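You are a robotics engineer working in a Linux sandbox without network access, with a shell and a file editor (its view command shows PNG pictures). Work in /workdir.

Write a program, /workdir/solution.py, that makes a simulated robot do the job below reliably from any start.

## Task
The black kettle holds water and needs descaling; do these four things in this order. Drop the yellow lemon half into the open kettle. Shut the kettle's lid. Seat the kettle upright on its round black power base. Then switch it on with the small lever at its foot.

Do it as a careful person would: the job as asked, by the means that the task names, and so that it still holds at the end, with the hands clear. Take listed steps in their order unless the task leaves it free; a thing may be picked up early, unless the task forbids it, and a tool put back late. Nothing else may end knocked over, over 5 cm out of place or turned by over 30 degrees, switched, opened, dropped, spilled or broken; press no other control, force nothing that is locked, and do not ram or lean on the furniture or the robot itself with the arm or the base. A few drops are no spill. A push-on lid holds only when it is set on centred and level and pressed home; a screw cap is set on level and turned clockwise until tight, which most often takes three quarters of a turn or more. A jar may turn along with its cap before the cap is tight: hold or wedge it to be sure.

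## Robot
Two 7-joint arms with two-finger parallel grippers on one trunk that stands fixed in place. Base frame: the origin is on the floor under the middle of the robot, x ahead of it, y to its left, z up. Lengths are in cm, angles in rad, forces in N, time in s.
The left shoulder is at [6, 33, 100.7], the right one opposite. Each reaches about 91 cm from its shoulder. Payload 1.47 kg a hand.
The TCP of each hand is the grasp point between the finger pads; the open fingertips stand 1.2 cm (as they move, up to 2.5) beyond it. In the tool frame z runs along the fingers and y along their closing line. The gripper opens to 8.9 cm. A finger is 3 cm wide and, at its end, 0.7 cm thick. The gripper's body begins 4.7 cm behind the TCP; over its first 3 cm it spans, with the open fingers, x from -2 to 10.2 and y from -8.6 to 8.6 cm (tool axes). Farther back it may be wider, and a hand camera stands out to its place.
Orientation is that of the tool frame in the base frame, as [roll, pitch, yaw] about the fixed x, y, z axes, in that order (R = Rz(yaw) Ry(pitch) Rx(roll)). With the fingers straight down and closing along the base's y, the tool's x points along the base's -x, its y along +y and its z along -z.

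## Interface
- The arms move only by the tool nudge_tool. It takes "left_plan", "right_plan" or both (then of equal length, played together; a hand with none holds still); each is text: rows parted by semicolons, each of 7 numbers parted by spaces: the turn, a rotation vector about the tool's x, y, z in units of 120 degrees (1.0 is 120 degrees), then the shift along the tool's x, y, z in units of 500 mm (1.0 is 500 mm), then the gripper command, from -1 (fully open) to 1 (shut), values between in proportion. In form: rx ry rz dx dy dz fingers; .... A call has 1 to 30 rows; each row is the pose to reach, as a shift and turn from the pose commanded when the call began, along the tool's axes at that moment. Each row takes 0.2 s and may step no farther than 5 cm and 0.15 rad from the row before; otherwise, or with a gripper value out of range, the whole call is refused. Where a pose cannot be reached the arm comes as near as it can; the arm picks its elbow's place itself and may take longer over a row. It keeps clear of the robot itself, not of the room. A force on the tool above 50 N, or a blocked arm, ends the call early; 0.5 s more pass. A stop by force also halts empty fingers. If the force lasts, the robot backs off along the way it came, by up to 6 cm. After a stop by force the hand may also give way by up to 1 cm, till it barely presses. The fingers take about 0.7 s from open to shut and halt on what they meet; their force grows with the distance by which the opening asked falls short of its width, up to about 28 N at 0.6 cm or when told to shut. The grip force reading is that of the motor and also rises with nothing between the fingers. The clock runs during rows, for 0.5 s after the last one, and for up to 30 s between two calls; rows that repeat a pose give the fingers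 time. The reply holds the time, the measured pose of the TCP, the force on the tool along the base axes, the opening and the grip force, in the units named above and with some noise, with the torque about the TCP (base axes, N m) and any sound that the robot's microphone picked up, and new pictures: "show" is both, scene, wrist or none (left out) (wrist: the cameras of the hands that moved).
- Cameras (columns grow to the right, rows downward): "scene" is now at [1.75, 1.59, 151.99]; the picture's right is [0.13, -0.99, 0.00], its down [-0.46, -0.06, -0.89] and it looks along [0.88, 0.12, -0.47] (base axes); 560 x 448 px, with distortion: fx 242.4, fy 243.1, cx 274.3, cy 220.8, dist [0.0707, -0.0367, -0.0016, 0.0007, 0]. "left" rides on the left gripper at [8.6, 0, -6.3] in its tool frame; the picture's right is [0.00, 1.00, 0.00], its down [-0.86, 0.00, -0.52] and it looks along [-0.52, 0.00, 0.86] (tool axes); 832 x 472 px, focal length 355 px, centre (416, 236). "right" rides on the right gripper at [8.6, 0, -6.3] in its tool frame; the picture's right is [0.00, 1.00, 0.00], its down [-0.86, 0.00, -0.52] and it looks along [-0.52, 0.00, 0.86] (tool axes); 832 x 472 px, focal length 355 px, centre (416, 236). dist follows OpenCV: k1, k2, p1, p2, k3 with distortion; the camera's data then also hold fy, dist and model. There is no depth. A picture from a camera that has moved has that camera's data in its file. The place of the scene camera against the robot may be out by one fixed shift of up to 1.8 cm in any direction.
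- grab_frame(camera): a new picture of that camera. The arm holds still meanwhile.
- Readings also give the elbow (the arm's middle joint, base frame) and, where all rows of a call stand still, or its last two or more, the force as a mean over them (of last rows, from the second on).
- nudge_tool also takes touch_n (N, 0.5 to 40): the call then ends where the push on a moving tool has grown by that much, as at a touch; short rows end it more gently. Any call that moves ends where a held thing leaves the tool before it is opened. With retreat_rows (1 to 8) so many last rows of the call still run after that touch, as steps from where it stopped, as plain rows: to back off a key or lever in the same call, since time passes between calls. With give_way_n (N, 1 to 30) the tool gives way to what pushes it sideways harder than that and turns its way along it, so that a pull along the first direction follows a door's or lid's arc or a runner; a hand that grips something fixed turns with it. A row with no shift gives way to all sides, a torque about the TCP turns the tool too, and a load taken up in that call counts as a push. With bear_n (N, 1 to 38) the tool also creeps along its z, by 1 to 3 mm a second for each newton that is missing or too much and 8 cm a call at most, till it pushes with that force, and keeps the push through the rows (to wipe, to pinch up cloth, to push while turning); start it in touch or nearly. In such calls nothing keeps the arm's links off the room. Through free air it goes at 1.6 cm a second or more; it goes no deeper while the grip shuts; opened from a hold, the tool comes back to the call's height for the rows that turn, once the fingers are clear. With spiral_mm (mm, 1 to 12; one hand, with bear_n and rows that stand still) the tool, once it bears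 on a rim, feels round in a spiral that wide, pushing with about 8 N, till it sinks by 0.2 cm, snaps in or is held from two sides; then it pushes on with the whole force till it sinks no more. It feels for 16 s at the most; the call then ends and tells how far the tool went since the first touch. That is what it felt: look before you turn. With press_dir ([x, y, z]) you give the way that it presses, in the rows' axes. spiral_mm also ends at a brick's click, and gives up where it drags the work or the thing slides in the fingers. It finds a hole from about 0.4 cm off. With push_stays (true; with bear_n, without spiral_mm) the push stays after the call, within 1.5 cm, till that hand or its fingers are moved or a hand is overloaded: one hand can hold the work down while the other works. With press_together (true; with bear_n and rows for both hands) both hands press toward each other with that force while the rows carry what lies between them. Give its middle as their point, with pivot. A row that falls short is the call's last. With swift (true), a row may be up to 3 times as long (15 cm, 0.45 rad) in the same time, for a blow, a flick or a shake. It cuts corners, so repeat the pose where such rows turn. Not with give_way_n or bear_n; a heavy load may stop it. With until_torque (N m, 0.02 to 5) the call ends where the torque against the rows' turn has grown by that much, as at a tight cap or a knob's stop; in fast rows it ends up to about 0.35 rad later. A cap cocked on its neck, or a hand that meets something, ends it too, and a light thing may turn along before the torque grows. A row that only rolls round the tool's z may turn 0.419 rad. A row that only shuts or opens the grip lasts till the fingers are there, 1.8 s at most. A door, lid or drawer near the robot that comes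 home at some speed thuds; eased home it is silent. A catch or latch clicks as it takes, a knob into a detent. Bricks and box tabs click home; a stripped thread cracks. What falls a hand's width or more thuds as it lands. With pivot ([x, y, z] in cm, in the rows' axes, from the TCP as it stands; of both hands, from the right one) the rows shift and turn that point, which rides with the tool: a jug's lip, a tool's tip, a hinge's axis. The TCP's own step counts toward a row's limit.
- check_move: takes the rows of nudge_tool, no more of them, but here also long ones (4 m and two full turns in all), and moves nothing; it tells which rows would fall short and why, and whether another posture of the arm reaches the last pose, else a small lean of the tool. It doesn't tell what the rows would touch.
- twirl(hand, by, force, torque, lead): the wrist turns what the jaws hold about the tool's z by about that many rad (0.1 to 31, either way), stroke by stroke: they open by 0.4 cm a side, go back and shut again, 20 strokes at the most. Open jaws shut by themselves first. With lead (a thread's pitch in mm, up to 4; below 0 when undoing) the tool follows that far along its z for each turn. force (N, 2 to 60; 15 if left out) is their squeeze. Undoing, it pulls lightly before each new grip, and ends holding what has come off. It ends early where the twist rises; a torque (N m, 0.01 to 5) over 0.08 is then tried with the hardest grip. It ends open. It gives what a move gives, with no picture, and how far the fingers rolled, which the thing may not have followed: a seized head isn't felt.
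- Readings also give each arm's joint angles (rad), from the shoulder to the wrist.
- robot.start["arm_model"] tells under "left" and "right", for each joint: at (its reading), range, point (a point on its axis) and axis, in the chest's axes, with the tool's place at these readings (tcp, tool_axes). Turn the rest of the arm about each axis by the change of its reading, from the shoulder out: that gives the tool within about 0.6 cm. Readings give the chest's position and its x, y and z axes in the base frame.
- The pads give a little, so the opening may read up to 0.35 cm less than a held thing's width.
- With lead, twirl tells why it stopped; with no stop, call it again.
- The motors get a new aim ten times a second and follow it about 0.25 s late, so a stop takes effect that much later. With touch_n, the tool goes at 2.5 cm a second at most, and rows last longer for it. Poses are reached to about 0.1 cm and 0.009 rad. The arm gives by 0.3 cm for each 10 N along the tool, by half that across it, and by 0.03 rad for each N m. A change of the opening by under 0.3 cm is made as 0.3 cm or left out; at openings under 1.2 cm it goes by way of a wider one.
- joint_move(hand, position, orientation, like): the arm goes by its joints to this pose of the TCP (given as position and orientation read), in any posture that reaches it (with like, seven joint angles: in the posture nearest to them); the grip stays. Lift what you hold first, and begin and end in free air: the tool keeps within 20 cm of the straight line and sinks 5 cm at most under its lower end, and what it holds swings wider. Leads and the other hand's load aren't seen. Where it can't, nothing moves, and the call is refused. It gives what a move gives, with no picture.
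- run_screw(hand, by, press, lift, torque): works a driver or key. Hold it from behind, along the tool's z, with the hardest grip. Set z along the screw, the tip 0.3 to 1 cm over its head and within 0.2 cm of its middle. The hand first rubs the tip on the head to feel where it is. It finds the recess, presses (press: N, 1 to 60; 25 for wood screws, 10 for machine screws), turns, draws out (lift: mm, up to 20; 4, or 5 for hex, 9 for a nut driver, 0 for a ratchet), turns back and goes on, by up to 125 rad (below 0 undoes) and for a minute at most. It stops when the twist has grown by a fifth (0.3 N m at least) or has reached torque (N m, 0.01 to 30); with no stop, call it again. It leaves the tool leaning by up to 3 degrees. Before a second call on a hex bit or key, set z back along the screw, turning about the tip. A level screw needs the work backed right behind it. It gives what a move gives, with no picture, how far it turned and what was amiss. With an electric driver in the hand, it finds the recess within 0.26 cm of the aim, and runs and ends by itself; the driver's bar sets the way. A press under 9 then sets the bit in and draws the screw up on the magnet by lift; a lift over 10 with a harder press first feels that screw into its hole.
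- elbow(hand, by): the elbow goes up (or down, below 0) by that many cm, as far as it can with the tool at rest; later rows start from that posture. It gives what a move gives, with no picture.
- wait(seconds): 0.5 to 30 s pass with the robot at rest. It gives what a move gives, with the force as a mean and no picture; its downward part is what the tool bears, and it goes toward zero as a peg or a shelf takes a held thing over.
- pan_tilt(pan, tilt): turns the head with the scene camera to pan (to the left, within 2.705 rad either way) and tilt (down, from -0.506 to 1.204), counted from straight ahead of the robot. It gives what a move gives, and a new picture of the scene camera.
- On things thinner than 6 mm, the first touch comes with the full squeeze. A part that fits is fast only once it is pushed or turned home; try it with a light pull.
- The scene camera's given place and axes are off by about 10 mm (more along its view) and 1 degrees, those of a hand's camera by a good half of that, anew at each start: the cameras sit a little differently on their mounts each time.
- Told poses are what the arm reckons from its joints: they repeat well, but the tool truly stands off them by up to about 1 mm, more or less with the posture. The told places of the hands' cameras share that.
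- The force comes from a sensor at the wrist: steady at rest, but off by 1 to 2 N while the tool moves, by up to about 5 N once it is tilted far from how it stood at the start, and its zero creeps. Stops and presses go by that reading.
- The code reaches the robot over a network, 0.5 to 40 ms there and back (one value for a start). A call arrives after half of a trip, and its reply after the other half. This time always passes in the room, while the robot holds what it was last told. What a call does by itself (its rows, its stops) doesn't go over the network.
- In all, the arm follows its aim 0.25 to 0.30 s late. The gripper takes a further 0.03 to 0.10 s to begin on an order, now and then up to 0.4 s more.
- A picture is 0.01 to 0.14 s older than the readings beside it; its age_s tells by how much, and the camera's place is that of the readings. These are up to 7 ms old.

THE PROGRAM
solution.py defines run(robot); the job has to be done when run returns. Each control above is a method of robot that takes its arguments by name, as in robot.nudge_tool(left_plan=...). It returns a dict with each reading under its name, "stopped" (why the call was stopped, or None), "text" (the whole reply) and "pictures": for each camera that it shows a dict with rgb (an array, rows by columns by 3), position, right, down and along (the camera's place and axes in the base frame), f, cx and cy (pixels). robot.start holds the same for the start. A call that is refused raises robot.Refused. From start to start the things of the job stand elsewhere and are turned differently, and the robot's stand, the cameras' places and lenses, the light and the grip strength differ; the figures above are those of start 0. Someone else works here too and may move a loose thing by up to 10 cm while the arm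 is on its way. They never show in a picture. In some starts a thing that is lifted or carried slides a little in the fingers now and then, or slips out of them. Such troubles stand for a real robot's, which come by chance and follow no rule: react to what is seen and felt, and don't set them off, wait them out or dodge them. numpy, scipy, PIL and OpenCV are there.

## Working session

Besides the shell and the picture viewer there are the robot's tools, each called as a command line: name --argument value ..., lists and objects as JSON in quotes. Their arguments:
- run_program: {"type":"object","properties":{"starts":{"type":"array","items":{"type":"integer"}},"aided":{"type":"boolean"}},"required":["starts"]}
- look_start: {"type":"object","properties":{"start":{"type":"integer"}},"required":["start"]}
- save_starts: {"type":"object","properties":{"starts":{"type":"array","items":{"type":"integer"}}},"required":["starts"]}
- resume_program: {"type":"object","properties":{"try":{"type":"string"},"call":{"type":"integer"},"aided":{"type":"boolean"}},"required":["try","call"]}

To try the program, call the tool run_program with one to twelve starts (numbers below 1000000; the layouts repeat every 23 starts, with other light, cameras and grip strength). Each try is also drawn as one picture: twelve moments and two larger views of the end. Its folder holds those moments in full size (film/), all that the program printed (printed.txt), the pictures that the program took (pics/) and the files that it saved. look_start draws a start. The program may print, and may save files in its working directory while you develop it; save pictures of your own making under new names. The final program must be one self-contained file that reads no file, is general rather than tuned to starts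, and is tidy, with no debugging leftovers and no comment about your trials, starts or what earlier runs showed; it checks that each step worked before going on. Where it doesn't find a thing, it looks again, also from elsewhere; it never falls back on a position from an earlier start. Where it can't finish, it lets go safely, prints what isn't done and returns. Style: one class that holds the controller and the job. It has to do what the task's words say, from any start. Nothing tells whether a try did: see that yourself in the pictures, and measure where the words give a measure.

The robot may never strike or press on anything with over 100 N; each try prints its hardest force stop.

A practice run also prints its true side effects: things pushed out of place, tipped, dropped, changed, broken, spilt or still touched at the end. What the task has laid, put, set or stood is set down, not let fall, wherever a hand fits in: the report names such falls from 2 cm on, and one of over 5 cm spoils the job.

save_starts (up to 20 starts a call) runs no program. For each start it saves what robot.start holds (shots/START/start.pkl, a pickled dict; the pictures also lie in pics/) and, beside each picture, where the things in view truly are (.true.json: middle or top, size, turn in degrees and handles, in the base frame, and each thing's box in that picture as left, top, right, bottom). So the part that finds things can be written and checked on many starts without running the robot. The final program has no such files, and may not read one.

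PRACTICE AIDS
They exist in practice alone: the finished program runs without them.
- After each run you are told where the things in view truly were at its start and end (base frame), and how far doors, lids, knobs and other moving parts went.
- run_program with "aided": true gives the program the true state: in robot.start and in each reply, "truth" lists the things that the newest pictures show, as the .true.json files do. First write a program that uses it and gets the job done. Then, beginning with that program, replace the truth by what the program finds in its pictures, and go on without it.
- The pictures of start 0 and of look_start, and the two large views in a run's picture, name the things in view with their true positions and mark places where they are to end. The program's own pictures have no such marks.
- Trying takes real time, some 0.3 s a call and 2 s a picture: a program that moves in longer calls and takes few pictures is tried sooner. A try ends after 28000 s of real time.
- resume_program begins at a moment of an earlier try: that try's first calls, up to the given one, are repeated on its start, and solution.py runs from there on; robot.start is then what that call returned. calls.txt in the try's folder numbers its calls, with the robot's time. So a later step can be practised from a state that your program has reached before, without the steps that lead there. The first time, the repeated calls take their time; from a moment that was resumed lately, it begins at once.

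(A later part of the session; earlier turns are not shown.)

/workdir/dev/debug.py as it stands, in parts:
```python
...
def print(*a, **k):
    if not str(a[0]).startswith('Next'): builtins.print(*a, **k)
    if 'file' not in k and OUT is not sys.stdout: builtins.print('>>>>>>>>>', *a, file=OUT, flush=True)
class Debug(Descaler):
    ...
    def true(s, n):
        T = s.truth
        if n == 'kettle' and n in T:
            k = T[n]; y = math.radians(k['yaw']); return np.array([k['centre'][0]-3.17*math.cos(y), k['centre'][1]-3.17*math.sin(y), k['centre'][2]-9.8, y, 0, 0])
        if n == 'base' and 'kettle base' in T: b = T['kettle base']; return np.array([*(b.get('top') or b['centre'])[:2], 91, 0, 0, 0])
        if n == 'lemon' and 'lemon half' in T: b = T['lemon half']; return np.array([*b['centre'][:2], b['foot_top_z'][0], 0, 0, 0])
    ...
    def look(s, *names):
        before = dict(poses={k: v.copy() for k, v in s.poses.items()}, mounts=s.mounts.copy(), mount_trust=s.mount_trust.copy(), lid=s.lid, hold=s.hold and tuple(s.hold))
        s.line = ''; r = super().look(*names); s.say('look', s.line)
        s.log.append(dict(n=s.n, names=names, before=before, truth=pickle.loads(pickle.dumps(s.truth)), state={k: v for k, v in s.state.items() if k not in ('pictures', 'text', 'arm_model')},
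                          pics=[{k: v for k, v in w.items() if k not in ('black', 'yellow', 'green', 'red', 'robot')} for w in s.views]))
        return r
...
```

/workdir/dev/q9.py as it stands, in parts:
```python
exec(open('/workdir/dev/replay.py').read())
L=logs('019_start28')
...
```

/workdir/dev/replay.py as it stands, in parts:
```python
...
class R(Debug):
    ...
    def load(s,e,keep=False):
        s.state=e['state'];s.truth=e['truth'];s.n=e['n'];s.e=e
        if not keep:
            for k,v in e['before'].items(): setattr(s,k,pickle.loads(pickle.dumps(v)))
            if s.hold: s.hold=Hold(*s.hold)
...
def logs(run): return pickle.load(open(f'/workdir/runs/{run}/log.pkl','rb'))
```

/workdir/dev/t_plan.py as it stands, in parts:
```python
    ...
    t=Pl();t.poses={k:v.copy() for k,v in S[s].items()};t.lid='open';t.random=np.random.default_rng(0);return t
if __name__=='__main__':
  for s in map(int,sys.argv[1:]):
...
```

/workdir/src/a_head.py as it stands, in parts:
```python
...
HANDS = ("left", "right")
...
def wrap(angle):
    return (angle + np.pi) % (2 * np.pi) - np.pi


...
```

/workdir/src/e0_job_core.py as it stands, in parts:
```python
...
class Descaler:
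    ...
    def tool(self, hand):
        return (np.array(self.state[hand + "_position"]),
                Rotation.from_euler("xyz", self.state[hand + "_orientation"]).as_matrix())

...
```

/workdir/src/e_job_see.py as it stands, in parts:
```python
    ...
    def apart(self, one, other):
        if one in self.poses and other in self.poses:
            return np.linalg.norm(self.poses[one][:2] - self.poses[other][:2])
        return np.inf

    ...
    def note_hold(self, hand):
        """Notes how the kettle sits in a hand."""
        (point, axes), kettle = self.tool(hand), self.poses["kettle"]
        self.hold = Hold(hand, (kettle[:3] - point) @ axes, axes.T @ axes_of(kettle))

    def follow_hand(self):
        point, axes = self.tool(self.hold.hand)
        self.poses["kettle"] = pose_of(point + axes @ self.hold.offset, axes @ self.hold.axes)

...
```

```bash
cd /workdir; cat src/dd_routes.py src/f_job_plan.py
```

```text
# A route is a row of tool poses for one piece of the job: a gate that is clear of everything, an
# entry close to the thing, the pose in touch with it, and what follows. Its free choices come from
# draws between 0 and 1, so that many variants can be built and rated at once.
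Stop = namedtuple("Stop", "point axes gap touch", defaults=[False])
Route = namedtuple("Route", "thing stops cost path", defaults=[None])
Plan = namedtuple("Plan", "cost hand builder draw joints")
Hold = namedtuple("Hold", "hand offset axes")
CHOICES = 8
FORBIDDEN = 100.0
LEMON_WIDTH = 5.3
LEMON_GRIP = 4.8
LEMON_FREE = 7.5
CARRY_HEIGHT = 4.2
PLOUGH_HEIGHT = 2.55
SLIDE_HEIGHT = 1.1
YAWS = np.linspace(-np.pi, np.pi, 24, endpoint=False)


def spread(draws, *ranges):
    return [low + (high - low) * draws[:, k] for k, (low, high) in enumerate(ranges)]


def vectors(x, y, z):
    return np.stack(np.broadcast_arrays(x, y, z), -1)


def shortfall(value, least, plenty):
    """A cost that is 0 with plenty and 1 at the least, and forbids anything less."""
    share = np.maximum(plenty - value, 0) / (plenty - least)
    return np.where(share > 1, FORBIDDEN + 3 * share, share ** 2)


def inside_counter(scene, points):
    """How far points lie inside the edges of the free counter top."""
    x, y, _ = np.moveaxis((points - scene["counter"][:3]) @ axes_of(scene["counter"]), -1, 0)
    return np.minimum(np.minimum(x, y), SINK_BEGINS - y)


def take_route(scene, hand, draws):
    """Takes the lemon by its sides and raises it."""
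    lemon = scene["lemon"][:3]
    swing, pitch, rise, back, short = spread(
        draws, (-1.7, 1.7), (0.2, 1.5), (8, 20), (0, 16), (0, 1.2))
    azimuth = bearing(lemon - SHOULDER[hand]) + swing
    axes = aim(azimuth, pitch)
    ahead = rot_z(azimuth)[..., 0]
    height = 0.35 + 1.5 * np.cos(pitch) + 2.15 * np.sin(pitch)
    grasp = lemon + height[:, None] * UP - (short * np.cos(pitch))[:, None] * ahead
    raised = grasp + rise[:, None] * UP - back[:, None] * ahead
    stops = [Stop(grasp - 13 * axes[..., 2] + 6 * UP, axes, OPEN),
             Stop(grasp - 7 * axes[..., 2], axes, OPEN), Stop(grasp, axes, OPEN, True),
             Stop(grasp + 2 * UP, axes, LEMON_WIDTH, True), Stop(raised, axes, LEMON_WIDTH)]
    off_counter = np.maximum(5 - inside_counter(scene, raised), 0)
    return Route("lemon", stops, (pitch - 0.9) ** 2 + short + 0.2 * off_counter)


def drop_route(scene, hand, draws):
    """Holds the lemon over the kettle's mouth, as low as the open lid lets it."""
    kettle = scene["kettle"]
    swing, pitch, back, extra = spread(draws, (-2.0, 2.0), (0.1, 1.5), (0, 8), (-4, 10))
    extra = np.maximum(extra, 0)
    axes = aim(bearing(kettle[:3] - SHOULDER[hand]) + swing, pitch)
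    lowest = placed(kettle, vectors(-0.8, 0, 21.6 + 2.0 * np.sin(pitch) + 0.5 * np.cos(pitch)))
    stops = [Stop(lowest + 14 * UP - back[:, None] * axes[..., 2], axes, LEMON_WIDTH),
             Stop(lowest + (6 + 0.6 * extra[:, None]) * UP, axes, LEMON_FREE),
             Stop(lowest + extra[:, None] * UP, axes, LEMON_FREE)]
    return Route("kettle", stops, (pitch - 0.85) ** 2 + 0.5 * extra)


def lid_route(scene, hand, draws):
    """Tips the lid over with the shut fingers, from behind."""
    kettle = scene["kettle"]
    swing, pitch, side = spread(draws, (-1.8, 1.8), (0.15, 1.4), (-3.8, 3.8))
    axes = aim(bearing(kettle[:3] - SHOULDER[hand]) + swing, pitch)
    behind, ahead = (placed(kettle, vectors(x, side, 27.6)) - 1.8 * axes[..., 2] for x in (11, 2))
    stops = [Stop(behind - 5 * axes[..., 2] + 8 * UP, axes, 0.0), Stop(behind, axes, 0.0),
             Stop(ahead, axes, 0.0, True), Stop(ahead + 8 * UP, axes, 0.0)]
    # The fingers should point at the lid's back or along it, not reach over its edge.
    over = np.maximum(axes[..., 2] @ axes_of(kettle)[:, 0], 0)
    return Route("kettle", stops, 0.1 * side ** 2 + 4 * over ** 2)


def lever_route(scene, hand, draws):
    """Presses the lever with the lowest corner of the shut fingers."""
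    kettle = scene["kettle"]
    swing, pitch = spread(draws, (-1.7, 1.7), (0.35, 1.3))
    lever = placed(kettle, LEVER)
    axes = aim(bearing(lever - SHOULDER[hand]) + swing, pitch)
    touch = lever - 2.5 * axes[..., 2] + 1.4 * axes[..., 0]
    outward = rot_z(kettle[3] + LEVER_ANGLE)[:, 0]
    stops = [Stop(touch - 9 * axes[..., 2] + 5 * UP + 3 * outward, axes, 0.0),
             Stop(touch + 2.5 * UP, axes, 0.0), Stop(touch - 0.6 * UP, axes, 0.0, True)]
    return Route("kettle", stops, (pitch - 0.7) ** 2)


def handle_hold(side, share, _):
    """The handle lies aslant between the fingers, which jams it against the kettle's weight."""
    axes = aim(side * np.pi / 2, 0.05 + 0.35 * share, side * 0.6)
    return [12.45, 0, 12] + 0.6 * axes[..., 2], axes, 7.4


def rim_hold(side, share, place):
    """The rim of the open kettle is pinched, to slide it over the counter."""
    angle = np.sign(place) * (1.1 + np.abs(place))
    axes = aim(angle + side * np.pi / 2, 0.7 + 0.85 * share)
    return rot_z(angle) @ [5.75, 0, 18.6], axes, 3.5


def kettle_route(scene, draws, hold, waypoints, cost):
    """Lifts the kettle, takes it through waypoints (place, height, turn), lets go and backs out."""
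    kettle = scene["kettle"]
    side, share, place = spread(draws, (-1, 1), (0, 1), (-1, 1))
    point, axes, gap = hold(np.where(side < 0, -1, 1), share, place)

    def stop(origin, frame, back=0):
        held, tool = origin + (frame @ point[..., None])[..., 0], frame @ axes
        return Stop(held - back * tool[..., 2], tool, gap, not back)

    each = np.zeros(len(draws))
    path = [(vectors(at[..., 0], at[..., 1], COUNTER_TOP + height + each), kettle[3] + turn + each)
            for at, height, turn in [(kettle, waypoints[0][1], 0), *waypoints]]
    goal, now, then = path[-1][0], axes_of(kettle), rot_z(path[-1][1])
    stops = [stop(kettle[:3] + 7 * UP, now, 12), stop(kettle[:3], now, 7), stop(kettle[:3], now),
             *(stop(origin, rot_z(yaw)) for origin, yaw in path),
             stop(goal, then, 7), stop(goal + 7 * UP, then, 12)]
    return Route("kettle", stops, cost, path)


def seat_route(lever_costs, heading, scene, hand, draws):
    """Carries the kettle onto its base, turned so that the lever can be reached.

    Given a heading, it comes in that way just over the rim, to plough the cord out of the dish.
    """
    kettle, base = scene["kettle"], scene["base"]
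    turn, swing = spread(draws[:, 3:], (-2.6, 2.6), (-0.6, 0.6))
    cost = np.interp(kettle[3] + turn, YAWS, lever_costs, period=2 * np.pi) + 0.2 * np.abs(turn)
    if heading is None:
        share = max(1 - 18 / np.linalg.norm(base[:2] - kettle[:2]), 0)
        waypoints = [(kettle + share * (base - kettle), CARRY_HEIGHT, share * turn),
                     (base, CARRY_HEIGHT, turn)]
    else:
        entry = base[:3] - 13 * rot_z(heading + swing)[..., 0]
        waypoints = [(entry, CARRY_HEIGHT, turn), (entry, PLOUGH_HEIGHT, turn),
                     ((entry + base[:3]) / 2, PLOUGH_HEIGHT, turn), (base, PLOUGH_HEIGHT, turn)]
        cost = cost + 3 * swing ** 2
    return kettle_route(scene, draws, handle_hold, waypoints + [(base, SEAT_HEIGHT, turn)], cost)


def shift_route(hold, scene, hand, draws):
    """Moves the kettle on the counter to where both hands reach it and its handle is handy."""
    kettle = scene["kettle"]
    turn, x, y = spread(draws[:, 3:], (-2.6, 2.6), (-22, 10), (-20, 20))
    goal = vectors(kettle[0] + x, kettle[1] + y, COUNTER_TOP)
    cost = (awkwardness(scene, goal, kettle[3] + turn) + 0.04 * np.hypot(x, y)
            + 3 * (hold is rim_hold) + 2 * shortfall(inside_counter(scene, goal), 7.5, 10)
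            + 2 * shortfall(np.linalg.norm(goal - scene["base"][:3], axis=1), 19, 23))
    height = kettle[2] - COUNTER_TOP + SLIDE_HEIGHT
    return kettle_route(scene, draws, hold, [(goal, height, turn), (goal, 0.0, turn)], cost)


def awkwardness(scene, place, yaw):
    """How badly a kettle stands for the hand that is nearest to the base."""
    base = scene["base"][:3]
    carrier, other = sorted(SHOULDER.values(), key=lambda at: np.linalg.norm(base - at))
    near, far = (np.linalg.norm(place - at, axis=-1) for at in (carrier, other))
    return (5 * np.abs(wrap(yaw - bearing(carrier - place) - 1.0))
            + 0.3 * np.maximum(np.abs(near - 62) - 6, 0) + 0.3 * np.maximum(far - 76, 0))


def steps_of(stops):
    """Tool poses, gaps and touch marks in small steps along stops, and the step of each stop."""
    steps, marks = [stops[0]], [0]
    for a, b in zip(stops, stops[1:]):
        turn = rotvec(np.swapaxes(a.axes, 1, 2) @ b.axes)
        length = np.linalg.norm(b.point - a.point, axis=1) / 5 + np.linalg.norm(turn, axis=1) / 0.3
        count = int(np.clip(length.max(), 1, 14)) + 1
        for share in np.arange(1, count + 1) / count:
            steps.append(Stop(a.point + share * (b.point - a.point), a.axes @ rot(share * turn),
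                              b.gap, b.touch or a.touch and share < 1))
        marks.append(len(steps) - 1)
    points, axes, gaps, touch = zip(*steps)
    return np.stack(points, 1), np.stack(axes, 1), np.array(gaps), np.array(touch), marks


    # ---------------------------------------------------------------- planning

    def rooms(self, hand, balls, frames, other_joints=REST):
        """Each ball's distance to each thing, to the counter top and to the rest of the robot."""
        other = arm_balls(OTHER[hand], other_joints, OPEN)[1::2]
        robot = TRUNK + [(x, y, r + 2, z - r - 2, z + r + 2) for x, y, z, r in other]
        rooms = {"robot": clear_of(balls, robot),
                 "top": balls[..., 2] - balls[..., 3] - COUNTER_TOP}
        if not {"kettle", "counter"} <= set(self.poses):
            rooms["unseen"] = clear_of(balls, [UNSEEN])
        for name, (origin, axes) in frames.items():
            own = sized((balls[..., :3] - origin[..., None, :]) @ axes, balls[..., 3:])
            rooms[name] = clear_of(own, POSTS.get(name) or KETTLE_POSTS + LID_POSTS[self.lid])
        return rooms

    def hand_cost(self, hand, route, scene):
        """Rates the variants of a route by what the hand and its load meet on the way."""
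        points, axes, gaps, touch, marks = steps_of(route.stops)
        frames = frames_of(scene)
        cost = route.cost + 2 * shortfall(-stretch(hand, points, axes).max(1), -64.3, -52)
        if route.path:
            held = np.clip(np.arange(len(gaps)), marks[2], marks[-3])
            turn = axes[:, held] @ np.swapaxes(axes[:, marks[2], None], 2, 3)
            offset = frames["kettle"][0] - points[:, marks[2], None]
            origin = points[:, held] + (turn @ offset[..., None])[..., 0]
            frames["kettle"] = origin, turn @ frames["kettle"][1]
            lifted = (each[:, marks[3]:marks[-4] + 1] for each in frames["kettle"])
            cost = cost + self.load_cost(hand, scene, *lifted)
        for name, room in self.rooms(hand, hand_balls(points, axes, gaps), frames).items():
            if name in ("top", route.thing):
                room[:, touch, :10] = 99
            cost = cost + 2 * shortfall(room.min((1, 2)), 0.2, 2.5)
        return cost, points, axes, frames

    def load_cost(self, hand, scene, origins, axes):
        """Rates the way of a carried kettle; it may stay as close to things as it begins."""
        centres = origins[..., None, :] + KETTLE_BALLS[:, :3] @ np.swapaxes(axes, -1, -2)
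        others = frames_of({name: pose for name, pose in scene.items() if name != "kettle"})
        rooms = self.rooms(hand, sized(centres, KETTLE_BALLS[:, 3:]), others)
        cost = 0.3 * np.maximum(6 - inside_counter(scene, origins).min(1), 0)
        for name in set(rooms) - {"top"}:
            room = rooms[name].min(2)
            cost = cost + 2 * shortfall(room.min(1) + np.maximum(0.8 - room[:, 0], 0), 0.2, 1.4)
        return cost

    def arm_cost(self, hand, joints, points, axes, frames):
        """Rates postures to begin routes from by how the arm fares along them."""
        path, miss = [joints], 0
        for k in range(1, points.shape[1]):
            joints, off = track(hand, joints, points[:, k], axes[:, k])
            path.append(joints)
            miss = np.maximum(miss, off)
        path = np.stack(path, 1)
        cost = (shortfall(np.minimum(path - LOWEST, HIGHEST - path).min((1, 2)), 0.12, 0.5)
                + shortfall(path[..., 3].min(1), 0.6, 1.3)
                + shortfall(path[..., 1].min(1), -0.95, -0.6)
                + shortfall(-np.abs(np.diff(path, axis=1)).max((1, 2)), -0.55, -0.2)
                + shortfall(-miss, -0.2, -0.1) + 0.12 * np.linalg.norm(path[:, 0] - REST, axis=1))
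        balls = arm_balls(hand, path, OPEN)[..., :len(ARM_BALLS), :]
        for room in self.rooms(hand, balls, frames).values():
            cost = cost + 2 * shortfall(room.min((1, 2)), 1.0, 5.0)
        return cost

    def plan(self, builder, hand):
        """The best variant of a route for a hand; it cannot be done if its cost is FORBIDDEN."""
        best = Plan(np.inf, hand, builder, None, None)
        draws = self.random.random((500, CHOICES))
        for scatter in (0.15, 0.08, 0.04, 0.02, 0.0):
            route = builder(self.poses, hand, draws)
            cost, points, axes, frames = self.hand_cost(hand, route, self.poses)
            order = np.argsort(cost + 8 * scatter * self.random.random(len(cost)))[:20]
            starts = [(k, joints) for k in order if cost[k] < FORBIDDEN
                      for joints in self.openings(hand, points[k, 0], axes[k, 0])]
            if starts:
                own, joints = map(np.array, zip(*starts))
                if route.path:
                    frames["kettle"] = [each[own] for each in frames["kettle"]]
                total = cost[own] + self.arm_cost(hand, joints, points[own], axes[own], frames)
                first = total.argmin()
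                if total[first] < best.cost:
                    best = Plan(total[first], hand, builder, draws[own[first], None], joints[first])
                order = list(dict.fromkeys(own[np.argsort(total)]))
            parents = draws[self.random.choice(order[:6], 160)]
            draws = np.clip(parents + self.random.normal(0, scatter, parents.shape), 0, 1)
            if best.cost >= FORBIDDEN:
                draws = np.vstack([draws, self.random.random((300, CHOICES))])
        return best

    def openings(self, hand, point, axes):
        """A few postures that reach a gate with the elbow up and not leaning far back."""
        found = postures(hand, point, axes)
        found = found[(found[:, 1] > -0.8) & (found[:, 1] < 1.75) & (np.abs(found[:, 0]) < 2.2)]
        return self.random.permutation(found)[:16]

    def best_plan(self, *builders):
        return min((self.plan(builder, hand) for builder in builders for hand in HANDS),
                   key=lambda plan: plan.cost)

    def seating_plan(self, heading=None):
        """The best way to seat the kettle, with regard to the press on its lever that follows."""
        costs, draws = [], self.random.random((80, CHOICES))
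        seat = self.poses["base"][:3] + SEAT_HEIGHT * UP
        for yaw in YAWS:
            scene = dict(self.poses, kettle=np.r_[seat, yaw, 0, 0])
            costs.append(min(self.hand_cost(hand, lever_route(scene, hand, draws), scene)[0].min()
                             for hand in HANDS))
        costs = np.where(np.array(costs) < FORBIDDEN, costs, 10 * FORBIDDEN)
        return self.best_plan(partial(seat_route, costs, heading))

    def legs(self, hand, goal):
        """Postures a short leg apart on the clearest of many ways to a goal, each by one corner."""
        start, other = self.joints(hand), self.joints(OTHER[hand])
        middle = (start + goal) / 2
        reach, rise = self.random.random((2, 200, 1))
        detours = rise * (RAISED - middle) + self.random.normal(0, 0.4, (200, 7))
        corners = np.clip(middle + reach ** 2 * detours, LOWEST + 0.2, HIGHEST - 0.2)
        corners[:, [1, 3]] = np.maximum(corners[:, [1, 3]], [-0.7, 0.7])
        shares = np.linspace(0, 1, 13)[:, None]
        ways = np.concatenate([start + shares * (corners[:, None] - start),
                               corners[:, None] + shares[1:] * (goal - corners[:, None])], 1)
        balls = arm_balls(hand, ways, self.gap(hand))
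        rooms = self.rooms(hand, balls, frames_of(self.poses), other)
        room = np.min([each.min(2) for each in rooms.values()], 0)
        cost = (np.linalg.norm(np.diff(ways, axis=1), axis=2).sum(1)
                + 8 * (np.maximum(1 - room / 7, 0) ** 2).mean(1)
                + 20 * np.maximum(2 - room.min(1), 0))
        if hand == self.lemon_hand():
            inside = inside_counter(self.poses, balls[..., len(ARM_BALLS), :3])
            cost += 0.2 * np.maximum(3 - inside, 0).mean(1)
        best = cost.argmin()
        if room[best].min() < min(room[best, 0], 1.0) - 0.5:
            return []
        legs = []
        for a, b in ((start, corners[best]), (corners[best], goal)):
            count = math.ceil(np.abs(b - a).max() / 0.65 + 1e-6)
            legs += [a + (b - a) * k / count for k in range(1, count + 1)]
        return legs
```

```bash
cd /workdir; cat src/g_job_steps.py; cat dev/debug.py dev/replay.py dev/ed.py
```

```text
    # ---------------------------------------------------------------- the job

    def route(self, plan):
        """A plan's route, for the things as they were last seen."""
        return plan.builder(self.poses, plan.hand, plan.draw)

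    def stops(self, plan):
        return [(plan.hand, stop.point[0], stop.axes[0]) for stop in self.route(plan).stops]

    def approach(self, plan):
        """Brings the hand to a route's entry, watching the things; returns the route's stops."""
        if plan.cost >= FORBIDDEN:
            raise Setback("no hand finds a route")
        hand, route, before = plan.hand, self.route(plan), dict(self.poses)
        self.travel(OTHER[hand], REST)
        self.travel(hand, plan.joints)
        if hand != self.lemon_hand():
            self.grip(hand, route.stops[1].gap)
        for k in (0, 1):
            self.way_out = self.stops(plan)[:k]
            self.move(*self.stops(plan)[k])
            if self.look(route.thing):
                raise Setback(f"the {route.thing} is lost from sight")
            for name, pose in before.items():
                if differ(name, self.poses[name], pose):
                    raise Setback(f"the {name} has been moved")
        stops = self.stops(plan)
        self.move(*stops[1])
        self.way_out = [stops[1], stops[0]]
        return stops

    def back_out(self):
        while self.way_out:
            self.move(*self.way_out.pop(0))

    def short_of(self, hand, point, axes):
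        return np.linalg.norm(self.remaining(hand, point, axes)[1])

    def take_lemon(self):
        plans = [(self.plan(take_route, hand), self.plan(drop_route, hand)) for hand in HANDS]
        take, drop = min(plans, key=lambda pair: pair[0].cost + pair[1].cost)
        if max(take.cost, drop.cost) >= FORBIDDEN:
            self.rearrange()
            return
        stops = self.approach(take)
        self.feel(*stops[2], force=6)
        self.grip(take.hand, LEMON_GRIP)
        if not self.lemon_hand():
            self.grip(take.hand, OPEN)
            raise Setback("the fingers missed the lemon")
        del self.poses["lemon"]
        self.fell_over_mouth = False
        self.lemon_way, self.way_out = (take.joints, stops), stops[3:]
        self.back_out()

    def put_back_lemon(self):
        joints, stops = self.lemon_way
        self.travel(self.lemon_hand(), joints)
        self.way_out = [stops[1], stops[0]]
        self.move(*stops[1])
        self.feel(*stops[2], force=4)
        self.grip(stops[2][0], OPEN)

    def release_lemon(self, hand):
        plan = self.plan(drop_route, hand)
        if plan.cost >= FORBIDDEN:
            self.put_back_lemon()
            raise Setback(f"the {hand} hand does not reach the kettle's mouth")
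        try:
            self.feel(*self.approach(plan)[2], force=5)
            if self.look("kettle") or self.short_of(*self.stops(plan)[2]) > 1.2:
                raise Setback("the lemon is not over the kettle's mouth")
            self.grip(hand, LEMON_FREE)
        finally:
            off_middle = np.linalg.norm(self.tool(hand)[0][:2] - self.poses["kettle"][:2])
            self.fell_over_mouth = not self.lemon_hand() and off_middle < 8
        self.call("wait", seconds=1.0)
        self.look()
        self.lemon_inside = self.lemon_shows_inside()

    def drop_lemon(self):
        if self.lid != "open":
            raise Setback("the lid is not open")
        if not self.lemon_hand():
            if self.find("lemon") or not self.survey("lemon"):
                self.take_lemon()
            elif self.fell_over_mouth:
                self.lemon_inside = True
            else:
                raise Setback("the lemon is not to be seen")
        if self.lemon_hand():
            self.release_lemon(self.lemon_hand())

    def bring(self, origin, yaw, pace):
        """Moves the held kettle to a place, upright."""
        axes = rot_z(yaw) @ self.hold.axes.T
        self.move(self.hold.hand, origin - axes @ self.hold.offset, axes, pace, touch_n=16)
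        self.follow_hand()

    def take_kettle(self, plan):
        """Shuts the fingers on the kettle; returns the force that the empty hand read."""
        hand, grasp = plan.hand, self.approach(plan)[2]
        opening = self.asked[hand]
        self.feel(*grasp, force=6)
        if self.short_of(*grasp) > 0.8:
            raise Setback("the fingers ran into the kettle")
        unloaded = self.force(hand)[2]
        self.grip(hand, 0.0)
        if not max(opening - 3.6, 0.2) < self.gap(hand) < opening - 1.5:
            self.grip(hand, opening)
            raise Setback("the fingers missed their hold on the kettle")
        self.note_hold(hand)
        return unloaded

    def carry(self, plan):
        """Takes the kettle along a planned route and lets go of it at the end."""
        unloaded = self.take_kettle(plan)
        hand, first, before, route = plan.hand, self.hold, dict(self.poses), self.route(plan)
        path = [(origin[0], yaw[0]) for origin, yaw in route.path]
        lifted = path[0]

        def borne():
            return unloaded - self.force(hand)[2]

        try:
            for k in range(len(path) - 1):
                self.bring(*path[k], pace=1.5 if k else 0.8)
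                self.look()
                dropped = path[k][0][2] > COUNTER_TOP + 3 and borne() < 7
                if dropped or np.linalg.norm(self.hold.offset - first.offset) > 3.5:
                    raise Setback("the kettle has slipped in the fingers")
                scene = dict(self.poses, kettle=before["kettle"])
                route = plan.builder(scene, hand, plan.draw)
                path = [(origin[0], yaw[0]) for origin, yaw in route.path]
                if (differ("base", scene["base"], before["base"])
                        and self.hand_cost(hand, route, scene)[0] >= FORBIDDEN):
                    raise Setback("the base has been moved")
            (above, _), (goal, yaw) = path[-2:]
            self.bring(goal + min(above[2] - goal[2], 1.3) * UP, yaw, pace=0.8)
        except Setback:
            if borne() > 7:
                self.bring(*lifted, pace=1.5)
            raise
        finally:
            self.set_down(borne, route.stops[2].gap)

    def set_down(self, borne, opening):
        """Lowers the held kettle until the hand no longer bears it, and opens the fingers."""
        hand = self.hold.hand
        point, axes = self.tool(hand)
        if borne() > 6:
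            self.feel(hand, point - 5 * UP, axes, force=borne() - 4, pace=0.15)
        for _ in range(5):
            if borne() > 2.5:
                self.rows(hand, np.zeros((2, 3)), np.tile(-0.2 * UP @ axes, (2, 1)))
        self.follow_hand()
        self.hold = None
        self.grip(hand, opening)
        point, axes = self.tool(hand)
        self.way_out = [(hand, point - 7 * axes[:, 2], axes),
                        (hand, point - 12 * axes[:, 2] + 7 * UP, axes)]

    def rearrange(self):
        """Moves the kettle on the counter so that the hands get at it better."""
        self.shifts += 1
        holds = (handle_hold, rim_hold) if self.lid == "open" else (handle_hold,)
        self.carry(self.best_plan(*(partial(shift_route, hold) for hold in holds)))

    def shut_lid(self):
        # Only an open kettle can be taken by its rim, so it is put to rights first.
        plan = self.best_plan(lid_route)
        if max(plan.cost, self.seating_plan().cost) >= (7 if self.shifts < 3 else FORBIDDEN):
            self.rearrange()
            return
        stops = self.approach(plan)
        self.feel(*stops[2], force=8)
        self.way_out, self.lid = stops[3:], "shut"
        self.back_out()

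    def seated(self):
        return self.apart("kettle", "base") < 1.1 and np.hypot(*self.poses["kettle"][4:]) < 0.04

    def seat_kettle(self):
        self.switched_on, heading = False, None
        if self.apart("kettle", "base") < ON_BASE:
            plug = placed(self.poses["counter"], FITTINGS["plug"][:2] + (0,))
            heading = bearing(plug - self.poses["base"][:3]) + next(self.slants)
        plan = self.seating_plan(heading)
        if plan.cost < FORBIDDEN:
            self.carry(plan)
        else:
            self.rearrange()

    def switch_on(self):
        plan = self.best_plan(lever_route)
        if plan.cost >= FORBIDDEN:
            self.seat_kettle()
            return
        hand, point, axes = self.approach(plan)[2]
        self.sounds = ""
        self.feel(hand, point - 0.8 * UP, axes, force=5, pace=0.2)
        self.back_out()
        self.look()
        self.switched_on = self.lamp_glow() > 90 or "click" in self.sounds

    def undone(self):
        """The steps that are still to do, in their order, by what was last seen and heard."""
        steps = [("drop the lemon into the kettle", self.drop_lemon, self.lemon_inside),
                 ("shut the lid", self.shut_lid, self.lid == "shut"),
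                 ("seat the kettle on its base", self.seat_kettle, self.seated()),
                 ("switch the kettle on", self.switch_on, self.switched_on)]
        return [(words, step) for words, step, done in steps if not done]

    def retire(self):
        """Lets go of what is still held and takes the arms away."""
        try:
            self.back_out()
            if self.lemon_hand():
                self.put_back_lemon()
                self.back_out()
            for hand in HANDS:
                self.travel(hand, REST)
        except Setback as setback:
            print(f"Setback: {setback}.")

    def run(self):
        """Takes stock and does the first step that is not done, until none is left."""
        for _ in range(20):
            try:
                self.back_out()
                missing = self.survey("kettle", "base", *{"counter"} - set(self.poses))
                if missing:
                    raise Setback(f"the {missing[0]} is not to be seen")
                if not self.undone():
                    print("Done.")
                    return
                words, step = self.undone()[0]
                print(f"Next: {words}.")
                step()
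            except Setback as setback:
                print(f"Setback: {setback}.")
        self.retire()
        print("Not done:", "; ".join(words for words, _ in self.undone()))


def run(robot):
    Descaler(robot).run()


import pickle, time
np.set_printoptions(precision=2, suppress=True, linewidth=170)
import sys, builtins
OUT = sys.stdout
def print(*a, **k):
    if not str(a[0]).startswith('Next'): builtins.print(*a, **k)
    if 'file' not in k and OUT is not sys.stdout: builtins.print('>>>>>>>>>', *a, file=OUT, flush=True)
class Debug(Descaler):
    truth = None
    def __init__(s, robot):
        super().__init__(robot); s.truth = {}; s.log = []; s.calls = []; s.n = 0; s.t0=time.process_time()
    def say(s, *a): print('%3d %5.0f' % (s.n, s.state['clock']), *a, file=OUT, flush=True)
    def call(s, control, **k):
        s.n += 1
        try: r = super().call(control, **k)
        except Setback as e: s.say('REFUSED', str(e)[:150]); raise
        for t in r.get('truth') or []: s.truth.setdefault(t['name'], {}).update(t)
        for l in r['text'].splitlines():
            if l.startswith('heard'): s.say(l)
        s.calls.append((s.n, control, {a: b for a, b in k.items() if 'plan' not in a}, {a: b for a, b in s.state.items() if a not in ('pictures', 'arm_model')}))
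        if r['stopped']: s.say('STOP', r['stopped'][:90], s.state['left_ft_force'], s.state['right_ft_force'])
        return r
    def true(s, n):
        T = s.truth
        if n == 'kettle' and n in T:
            k = T[n]; y = math.radians(k['yaw']); return np.array([k['centre'][0]-3.17*math.cos(y), k['centre'][1]-3.17*math.sin(y), k['centre'][2]-9.8, y, 0, 0])
        if n == 'base' and 'kettle base' in T: b = T['kettle base']; return np.array([*(b.get('top') or b['centre'])[:2], 91, 0, 0, 0])
        if n == 'lemon' and 'lemon half' in T: b = T['lemon half']; return np.array([*b['centre'][:2], b['foot_top_z'][0], 0, 0, 0])
    def fit(s, *a):
        f = super().fit(*a); s.sup.append(round(float(f.support), 2)); return f
    sup = []
    def look(s, *names):
        before = dict(poses={k: v.copy() for k, v in s.poses.items()}, mounts=s.mounts.copy(), mount_trust=s.mount_trust.copy(), lid=s.lid, hold=s.hold and tuple(s.hold))
        s.line = ''; r = super().look(*names); s.say('look', s.line)
        s.log.append(dict(n=s.n, names=names, before=before, truth=pickle.loads(pickle.dumps(s.truth)), state={k: v for k, v in s.state.items() if k not in ('pictures', 'text', 'arm_model')},
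                          pics=[{k: v for k, v in w.items() if k not in ('black', 'yellow', 'green', 'red', 'robot')} for w in s.views]))
        return r
    line = ''
    def find(s, n):
        s.sup = []; ok = super().find(n); s.line += f' {n[0].upper()}' + '/'.join('%d' % (100*v) for v in s.sup[:1] + sorted(s.sup[1:])[-1:])
        if not ok: s.line += 'MISS'
        elif s.true(n) is not None:
            d = s.poses[n] - s.true(n); s.line += '(%.1f %.1f' % (d[0], d[1])
            if n == 'kettle': s.line += ' z%.1f y%.0f t%.1f/%d' % (d[2], np.degrees(wrap(d[3])), np.degrees(np.hypot(*s.poses[n][4:])), s.truth[n]['tilt'])
            s.line += ')'
        else: s.line += str(s.poses[n][:4])
        return ok
    def approach(s, plan):
        b = plan.builder; name = b.__name__ if hasattr(b, '__name__') else b.func.__name__ + getattr(b.args[0], '__name__', '') + str(b.args[1:])
        s.say('== approach', name, plan.hand, '%.1f' % plan.cost, plan.draw[0, :6] if plan.draw is not None else '')
        return super().approach(plan)
    def grip(s, hand, gap):
        a = s.asked[hand]; super().grip(hand, gap)
        if gap < a and s.gap(hand) > gap + .1: s.say('grip', gap, s.gap(hand), s.state[hand + '_ft_force'], s.state[hand + '_moment'])
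    def lid_standing(s):
        v = super().lid_standing(); s.say('lid %.2f' % v); return v
    def lemon_shows_inside(s):
        v = super().lemon_shows_inside(); s.say('inside', v); return v
    def lamp_glow(s):
        v = super().lamp_glow(); s.say('lamp %.0f' % v); return v
    def run(s):
        try: super().run()
        finally:
            s.say('end cpu %.0f' % (time.process_time()-s.t0)); pickle.dump(s.log, open('log.pkl', 'wb')); pickle.dump(s.calls, open('calls.pkl', 'wb'))
def run(robot):
    global OUT; OUT = open('trace.txt', 'w')
    Debug(robot).run()
exec(open('/workdir/dev/lib.py').read())
exec(''.join(open(f'/workdir/src/{f}.py').read() for f in('e0_job_core','e_job_see','f_job_plan','g_job_steps')))
exec(open('/workdir/dev/debug.py').read())
class R(Debug):
    def __init__(s):
        class Rb: start={}
        Descaler.__init__(s,Rb);s.log=[];s.n=0;s.truth={}
    def load(s,e,keep=False):
        s.state=e['state'];s.truth=e['truth'];s.n=e['n'];s.e=e
        if not keep:
            for k,v in e['before'].items(): setattr(s,k,pickle.loads(pickle.dumps(v)))
            if s.hold: s.hold=Hold(*s.hold)
    def call(s,c,camera): return {'pictures':{camera:s.e['pics'][CAMERAS.index(camera)]}}
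    def draw(s,names=('kettle','base','lemon'),gamma=.6):
        out=[]
        for v in s.views:
            im=cv2.resize((255*(v['rgb']/255.)**gamma).astype('uint8'),None,fx=2,fy=2,interpolation=cv2.INTER_CUBIC)
            for n,c in zip(('kettle','base','lemon'),((0,255,0),(255,0,0),(0,0,255))):
                if n in s.poses and n in names:
                    P,_=outline(v,s.mounts[v['mount']],s.poses[n],s.parts(n),s.hidden(v,n))
                    for p in s.pixels(v,placed(s.poses[n],P)): cv2.circle(im,(int(2*p[0]+.5),int(2*p[1]+.5)),1,c,-1)
            c=np.clip(s.pixels(v,s.poses['kettle'][:3]+8*UP)*2,300,[im.shape[1]-300,im.shape[0]-300]).astype(int)
            out.append(im[c[1]-300:c[1]+300,c[0]-300:c[0]+300])
        return np.hstack(out)
def logs(run): return pickle.load(open(f'/workdir/runs/{run}/log.pkl','rb'))
def sub(f,a,b):
    f='/workdir/'+f; s=open(f).read(); assert s.count(a)==1,(f,a,s.count(a)); open(f,'w').write(s.replace(a,b))
def cut(f,a,b,new):
    f='/workdir/'+f; s=open(f).read(); i=s.index(a); j=s.index(b,i) if b else len(s); open(f,'w').write(s[:i]+new+s[j:])
A,B,C,D,R,K,S,P,G=('src/'+f+'.py' for f in 'a_head b_arm c_things d_see dd_routes e0_job_core e_job_see f_job_plan g_job_steps'.split())
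```

```bash
cd /workdir; ls runs; cat dev/lib.py; cat runs/019_start28/trace.txt | cut -c1-190
```

```text
002_start2
003_start2
004_start2
005_start2
006_start2
007_start2
008_start3
009_start3
010_start3
011_start0
011_start1
011_start10
011_start11
011_start2
011_start3
011_start4
011_start5
011_start6
011_start7
011_start8
011_start9
012_start3
013_start0
013_start2
013_start3
013_start7
014_start7
015_start0
015_start1
015_start10
015_start11
015_start25
015_start26
015_start4
015_start5
015_start6
015_start7
015_start8
015_start9
016_start10
017_start10
018_start10
019_start23
019_start24
019_start27
019_start28
019_start29
019_start30
019_start31
019_start32
019_start33
019_start34
019_start48
019_start49
for f in ('a_head','b_arm','c_things','d_see','dd_routes'): exec(open(f'/workdir/src/{f}.py').read())
import time,pickle,json,glob,sys
np.set_printoptions(precision=2,suppress=True,linewidth=170)
def sv(f,im): cv2.imwrite(f,im[...,::-1])
def robot_mask(view,mount,st):
    m=np.zeros(view['rgb'].shape[:2],np.float32)
    a=np.linspace(0,6.283,12)[:,None]
    for h in HANDS:
        for b in arm_balls(h,np.array(st[h+'_joint angles']),st[h+'_finger_gap']):
            d=b[:3]-view['position']
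            if d@view['axes'][:,2]<b[3]+1: continue
            u=unit(np.cross(d,view['axes'][:,1]));v=unit(np.cross(d,u))
            paint(m,project(view,mount,b[:3]+(b[3]*1.1+.4)*(np.cos(a)*u+np.sin(a)*v)))
    return m
def truth_poses(T):
    P={}
    k=T['kettle'];y=math.radians(k['yaw']);l=T['kettle lid'];y=math.atan2(l['axis'][0],-l['axis'][1])+np.pi if abs(wrap(math.atan2(l['axis'][0],-l['axis'][1])-y))>1 else math.atan2(l['axis'][0],-l['axis'][1])
    y0=math.radians(k['yaw']);y=y0+wrap(y-y0)*.5 if abs(wrap(y-y0))<.03 else y0
    P['kettle']=np.array([k['centre'][0]-3.17*math.cos(y),k['centre'][1]-3.17*math.sin(y),k['foot_top_z'][0],y,0,0])
    if 'kettle base' in T: b=T['kettle base'];P['base']=np.array([*(b.get('top') or b['centre'])[:2],91,0,0,0])
    if 'lemon half' in T: b=T['lemon half'];P['lemon']=np.array([*b['centre'][:2],b['foot_top_z'][0],0,0,0])
    return P
 15    16 look  K76/47(0.1 0.4 z-0.0 y-0 t0.0/0) B76/47(0.3 -0.1) C50[ 48.11 -25.78  90.99   0.01] K83(0.0 0.0 z0.0 y0 t0.0/0) B78(0.2 -0.5) C53/53[ 48.11 -25.61  90.99   0.  ]
 15    16 lid 0.69
>>>>>>>>> Next: drop the lemon into the kettle.
 15    16 == approach take_route left 0.3 [0.48 0.55 0.35 0.36 0.   0.2 ]
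 21    28 look  K82(-0.0 -0.1 z0.0 y-0 t0.0/0) B80(0.6 -0.9) L79(0.9 -0.9)
 25    31 look  K82(0.3 -0.4 z-0.0 y-1 t0.0/0) B80(0.7 -0.8) L76(0.9 -0.8)
 27    36 grip 4.8 5.04 [-0.9, 0.9, 2.8] [0.06, -0.04, -0.02]
 28    37 STOP stopped in row 3 (left hand): the held thing left the tool; the commanded pose is now the  [-1.1, 0.1, 0.4] [-1.8, -0.2, 1.2]
>>>>>>>>> Setback: stopped in row 3 (left hand): the held thing left the tool; the commanded pose is now the measured one.
 38    46 look  K83(0.2 -0.3 z-0.0 y-1 t0.0/0) B76(0.4 -0.9)
 38    46 lid 0.83
>>>>>>>>> Next: drop the lemon into the kettle.
 38    46 == approach take_route left 0.2 [0.43 0.53 0.05 0.32 0.   1.  ]
 44    53 look  K83(0.2 -0.3 z0.0 y-1 t0.0/0) B81(0.6 -0.7) L79(0.8 -0.6)
 48    56 look  K82(0.2 -0.3 z-0.0 y-1 t0.0/0) B81(0.6 -0.7) L76(0.8 -0.6)
 50    62 grip 4.8 5.09 [-1.0, 0.8, 1.7] [-0.02, -0.06, 0.01]
 52    64 == approach drop_route left 5.1 [0.41 0.28 0.57 0.89 0.57 0.57]
 53    66 heard: thud
 53    66 STOP stopped (left hand): the held thing left the tool; the commanded pose is now the measured  [-0.8, -3.9, 3.6] [-0.2, 0.3, -0.2]
>>>>>>>>> Setback: stopped (left hand): the held thing left the tool; the commanded pose is now the measured one.
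 60    71 look  K82(0.2 -0.3 z-0.0 y-0 t0.0/0) B78(0.5 -0.7)
 60    71 lid 0.83
>>>>>>>>> Next: drop the lemon into the kettle.
 64    73 look  K82(0.2 -0.2 z-0.0 y-0 t0.0/0) B79(0.5 -0.7) L26MISS
 73    83 look  K81(0.2 -0.3 z0.0 y-0 t0.0/0) B90(0.4 -0.7) L44(0.6 1.3) K81(0.2 -0.3 z0.0 y-0 t0.0/0) B90(0.3 -0.7) L43/41(0.6 1.3)
 73    83 == approach take_route left 0.8 [0.65 0.38 0.44 0.63 0.01 0.75]
 83    98 look  K83(0.2 -0.3 z-0.0 y-0 t0.0/0) B78(0.7 -0.5) L44/44(0.1 0.8)
 87   101 look  K84(0.2 -0.2 z0.0 y-0 t0.0/0) B80(0.6 -0.5) L35/35(0.1 0.7)
 89   107 grip 4.8 5.4 [-1.2, -0.1, 1.4] [-0.03, -0.03, -0.05]
 91   110 == approach drop_route left 5.1 [0.4  0.3  0.97 0.89 0.56 0.17]
100   119 look  K84(0.2 -0.2 z-0.0 y-0 t0.0/0) B62/66(-0.7 -1.6)
104   122 look  K86(0.2 -0.2 z0.0 y-0 t0.0/0) B76(-0.7 -1.7)
108   125 look  K86(0.2 -0.2 z0.0 y-1 t0.0/0) B72(-0.7 -1.7)
109   126 heard: thud
113   128 look  K84(0.2 -0.3 z0.0 y-0 t0.0/0) B77(-0.9 -1.6)
113   128 inside True
123   138 look  K82(0.2 -0.2 z-0.0 y-0 t0.0/0) B80(0.5 -0.5)
123   138 lid 0.86
>>>>>>>>> Next: shut the lid.
123   138 == approach lid_route right 0.8 [0.41 0.43 0.66 0.13 0.68 0.4 ]
132   153 look  K78(0.1 -0.2 z-0.0 y-1 t0.0/0) B87(0.0 -0.6)
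136   155 look  K76(-0.0 -0.1 z-0.0 y-1 t0.0/0) B84(-0.0 -0.4)
137   160 heard: click
147   170 look  K83(0.1 -0.2 z-0.0 y-1 t0.0/0) B78(0.3 -0.6)
147   170 lid 0.05
>>>>>>>>> Next: seat the kettle on its base.
147   170 == approach seat_route(None,) right 2.0 [0.23 0.55 0.   0.71 0.32 0.59]
156   185 look  K62/62(0.1 -0.0 z0.0 y-0 t0.0/0) B78(0.4 -0.3)
160   190 look  K66/27(0.1 -0.0 z-0.0 y0 t0.0/0) B80(0.4 -0.3)
162   199 grip 0.0 4.63 [-1.1, 2.9, 1.7] [1.24, 0.22, -0.02]
167   204 look  K68(0.4 -0.2 z0.1 y1 t1.7/3) B79(0.2 -0.2)
172   210 look  K64(-0.6 -0.1 z0.1 y-1 t1.1/2) B69(0.2 -0.1)
177   219 look  K60(-1.4 -0.2 z0.2 y2 t1.3/2) B72MISS
179   224 STOP stopped in row 13 (right hand): the force on the tool changed by as much as was asked; the [-0.4, -0.6, -0.2] [-2.6, 1.3, -5.3]
193   242 look  K77(0.6 -0.6 z0.1 y-1 t2.4/3) B89(0.4 -0.4)
193   242 lid 0.08
>>>>>>>>> Next: seat the kettle on its base.
193   242 == approach seat_route(np.float64(-0.24777380523722733),) right 2.6 [0.23 0.27 0.25 0.56 0.47 0.66]
201   255 look  K75(0.4 -0.2 z0.4 y-0 t3.1/3) B75(0.4 0.0)
205   257 look  K67/53(0.3 -0.1 z0.4 y0 t3.3/3) B69(0.0 0.1)
207   266 grip 0.0 4.56 [-3.9, 1.0, 0.9] [0.49, 1.0, -0.13]
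208   268 STOP stopped in row 4 (right hand): the force on the tool changed by as much as was asked; the  [-0.6, -0.7, -0.2] [-2.0, -0.3, -12.6]
211   276 STOP stopped in row 21 (right hand): the force on the tool changed by as much as was asked; the [-0.7, -0.7, -0.1] [-2.5, 0.4, -5.5]
>>>>>>>>> Setback: stopped in row 4 (right hand): the force on the tool changed by as much as was asked; the commanded pose now lies on the row's line, as far along as the tool got.
225   294 look  K76(0.5 -0.4 z0.2 y-0 t2.7/3) B89(0.4 -0.3)
225   294 lid 0.08
>>>>>>>>> Next: seat the kettle on its base.
225   294 == approach seat_route(np.float64(0.8475103724031847),) right 2.7 [0.01 0.35 0.3  0.56 0.43 0.63]
233   306 look  K76(0.4 -0.1 z0.4 y0 t3.5/3) B72(0.4 -0.5)
237   309 look  K67/40(0.4 0.0 z0.4 y1 t3.6/3) B70(0.1 0.1)
240   318 grip 0.0 4.63 [-3.9, 1.0, 0.7] [0.55, 1.02, -0.14]
245   322 look  K55(-0.5 -0.0 z0.1 y-0 t0.7/3) B73MISS
249   332 look  K57(-0.0 -0.3 z0.2 y-1 t2.1/3) B72MISS
253   334 look  K61(-0.3 -0.2 z0.1 y-1 t0.5/1) B73MISS
257   338 look  K61(-0.2 -0.2 z0.1 y-1 t0.4/0) B72MISS
261   342 look  K69(-0.3 -0.3 z0.1 y-1 t0.5/0) B72MISS
262   345 STOP stopped in row 11 (right hand): the force on the tool changed by as much as was asked; the [-0.4, -0.7, 0.0] [-2.5, -0.7, -5.6]
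276   362 look  K79(0.1 -0.3 z0.1 y1 t0.1/0) B88(0.3 -0.3)
276   362 lid 0.04
>>>>>>>>> Next: switch the kettle on.
276   362 == approach lever_route left 0.5 [0.36 0.17 0.7  0.38 0.11 0.54]
284   370 look  K82(0.3 -0.2 z-0.1 y-0 t0.3/0) B88(0.3 -0.3)
288   373 look  K78(0.6 -0.1 z-0.2 y-2 t0.7/0) B82(0.5 -0.4)
290   379 heard: click
290   379 STOP stopped in row 20 (left hand): the force on the tool changed by as much as was asked; the  [-0.4, -0.4, 1.5] [-2.1, 0.0, 0.9]
295   382 look  K75(0.4 -0.2 z-0.1 y-1 t0.3/0) B88(0.3 -0.3)
295   382 lamp 164
304   391 look  K74(0.1 -0.3 z0.1 y0 t0.3/0) B89(0.3 -0.3)
304   391 lid 0.04
>>>>>>>>> Done.
304   391 end cpu 65
```

```bash
cd /workdir; cat > dev/regress.py <<'EOF'
# chain replay of logged looks; usage: regress.py tag [patchfile] [runs...]
import os,sys; os.environ['OMP_NUM_THREADS']='1'
exec(open('/workdir/dev/replay.py').read())
cv2.setNumThreads(1)
tag=sys.argv[1]; rest=sys.argv[2:]
for f in [a for a in rest if a.endswith('.py')]: exec(open(f).read())
runs=[a for a in rest if not a.endswith('.py')] or sorted(os.path.basename(p) for p in glob.glob('/workdir/runs/019*')+glob.glob('/workdir/runs/015*'))
def one(run):
    L=logs(run); s=R(); rows=[]; lines=[]
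    calls=pickle.load(open(f'/workdir/runs/{run}/calls.pkl','rb'))
    s.say=lambda *a: lines.append(f'{s.n} '+' '.join(map(str,a)))
    prev=None
    for e in L:
        b=e['before']
        s.load(e,keep=True); s.lid=b['lid']
        if 'lemon' not in b['poses']: s.poses.pop('lemon',None)
        if b['hold'] and not s.hold:
            h=b['hold'][0]
            g=[c for c in calls if prev['n']<c[0]<=e['n'] and c[3][h+'_finger_gap']<prev['state'][h+'_finger_gap']-1.4]
            st=s.state; s.state=g[0][3]; s.note_hold(h); s.state=st
        elif s.hold and not b['hold']:
            h=s.hold.hand
            g=[c for c in calls if prev['n']<c[0]<=e['n']]
            k=next((i for i,c in enumerate(g) if c[3][h+'_finger_gap']>prev['state'][h+'_finger_gap']+1),0)
            st=s.state; s.state=g[max(k-1,0)][3]; s.follow_hand(); s.state=st; s.hold=None
        miss=s.look(*e['names']); s.log=[]
        near=min(np.linalg.norm(np.array(s.state[h+'_position'])-s.poses['lemon'][:3]) for h in HANDS) if 'lemon' in s.poses else 99
        row=dict(run=run,n=e['n'],held=bool(s.hold),names=e['names'],miss=miss,near=near,first=prev is None,apart=s.apart('kettle','base'))
        for n in ('kettle','base','lemon'):
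            if n in s.poses and s.true(n) is not None:
                d=s.poses[n]-s.true(n); d[3]=wrap(d[3]); row[n]=d
        rows.append(row); prev=e
    return rows,lines
if __name__=='__main__':
    from multiprocessing import Pool
    t=time.time()
    with Pool(2) as p: out=p.map(one,runs,1)
    open(f'/tmp/reg_{tag}.txt','w').write('\n'.join(r+' '+l for r,(rows,lines) in zip(runs,out) for l in lines))
    rows=[r for rs,_ in out for r in rs]; pickle.dump(rows,open(f'/tmp/reg_{tag}.pkl','wb'))
    def stat(title,sel,n,k=slice(0,2)):
        v=[(np.linalg.norm(np.atleast_1d(r[n][k])),r['run'],r['n']) for r in rows if n in r and sel(r)]
        if not v: return
        a=np.array([x[0] for x in v]); w=sorted(v)[::-1][:4]
        builtins.print(f'{title:16s} n={len(a):3d} med {np.median(a):.2f} p90 {np.percentile(a,90):.2f} | '+' '.join(f'{x[0]:.2f}@{x[1][1:].replace("_start","/")}:{x[2]}' for x in w))
    stat('lemon near',lambda r:r['near']<12,'lemon')
    stat('lemon gate',lambda r:12<=r['near']<24,'lemon')
    stat('kettle first',lambda r:r['first'],'kettle')
    stat('kettle approach',lambda r:not r['held'] and r['names']==('kettle',),'kettle')
    stat('kettle yaw',lambda r:not r['held'] and r['names']==('kettle',),'kettle',3)
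    stat('kettle survey',lambda r:not r['held'] and 'base' in r['names'],'kettle')
    stat('kettle held',lambda r:r['held'],'kettle')
    stat('kettle hover',lambda r:r['held'] and r['apart']<3,'kettle')
    stat('base survey',lambda r:'base' in r['names'],'base')
    stat('base hover',lambda r:r['held'] and r['apart']<3,'base')
    for r in rows:
        if 'kettle' in r and 'base' in r: r['rel']=r['kettle']-r['base']
    stat('rel hover',lambda r:r['held'] and r['apart']<3,'rel')
    stat('rel seated',lambda r:not r['held'] and 'base' in r['names'] and r['apart']<3,'rel')
    builtins.print('missed',[(r['run'],r['n'],r['miss']) for r in rows if r['miss']],'time %.0f'%(time.time()-t))
EOF
timeout 570 python3 dev/regress.py base
```

```text
lemon near       n= 25 med 0.11 p90 0.79 | 1.37@19/28:25 1.05@19/28:48 0.81@19/31:21 0.76@19/28:87
lemon gate       n= 25 med 0.16 p90 0.81 | 1.33@19/28:21 1.07@19/28:44 0.82@19/31:17 0.80@19/28:83
kettle first     n= 24 med 0.37 p90 0.76 | 1.35@19/33:12 0.93@19/24:12 0.78@19/23:12 0.69@19/31:12
kettle approach  n=252 med 0.17 p90 0.48 | 1.05@15/10:206 1.04@15/10:210 1.03@19/31:139 1.01@15/10:310
kettle yaw       n=252 med 0.01 p90 0.02 | 0.03@19/28:288 0.03@19/33:248 0.02@15/9:37 0.02@19/28:132
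kettle survey    n=142 med 0.23 p90 0.77 | 1.35@19/33:12 1.04@15/10:195 1.00@15/10:295 0.94@15/10:347
kettle held      n=133 med 0.27 p90 0.57 | 1.42@19/28:177 0.90@15/10:222 0.89@19/33:40 0.87@19/30:80
kettle hover     n= 37 med 0.38 p90 0.65 | 1.42@19/28:177 0.90@15/10:222 0.77@19/33:217 0.68@19/33:201
base survey      n=142 med 0.19 p90 0.63 | 1.32@19/33:12 1.11@19/28:38 1.00@19/31:12 0.94@19/28:60
base hover       n= 37 med 0.12 p90 0.36 | 2.96@15/25:106 2.70@19/48:116 0.49@19/31:168 0.40@19/27:107
rel hover        n= 37 med 0.42 p90 0.81 | 2.46@15/25:106 2.38@19/48:116 1.64@19/28:177 0.84@15/10:222
rel seated       n= 47 med 0.27 p90 0.91 | 1.05@15/10:195 0.99@15/10:295 0.92@15/10:245 0.92@15/10:395
missed [('019_start28', 64, ['lemon']), ('019_start32', 65, ['lemon']), ('019_start32', 75, ['lemon']), ('019_start32', 83, ['lemon']), ('019_start32', 91, ['lemon'])] time 226
```

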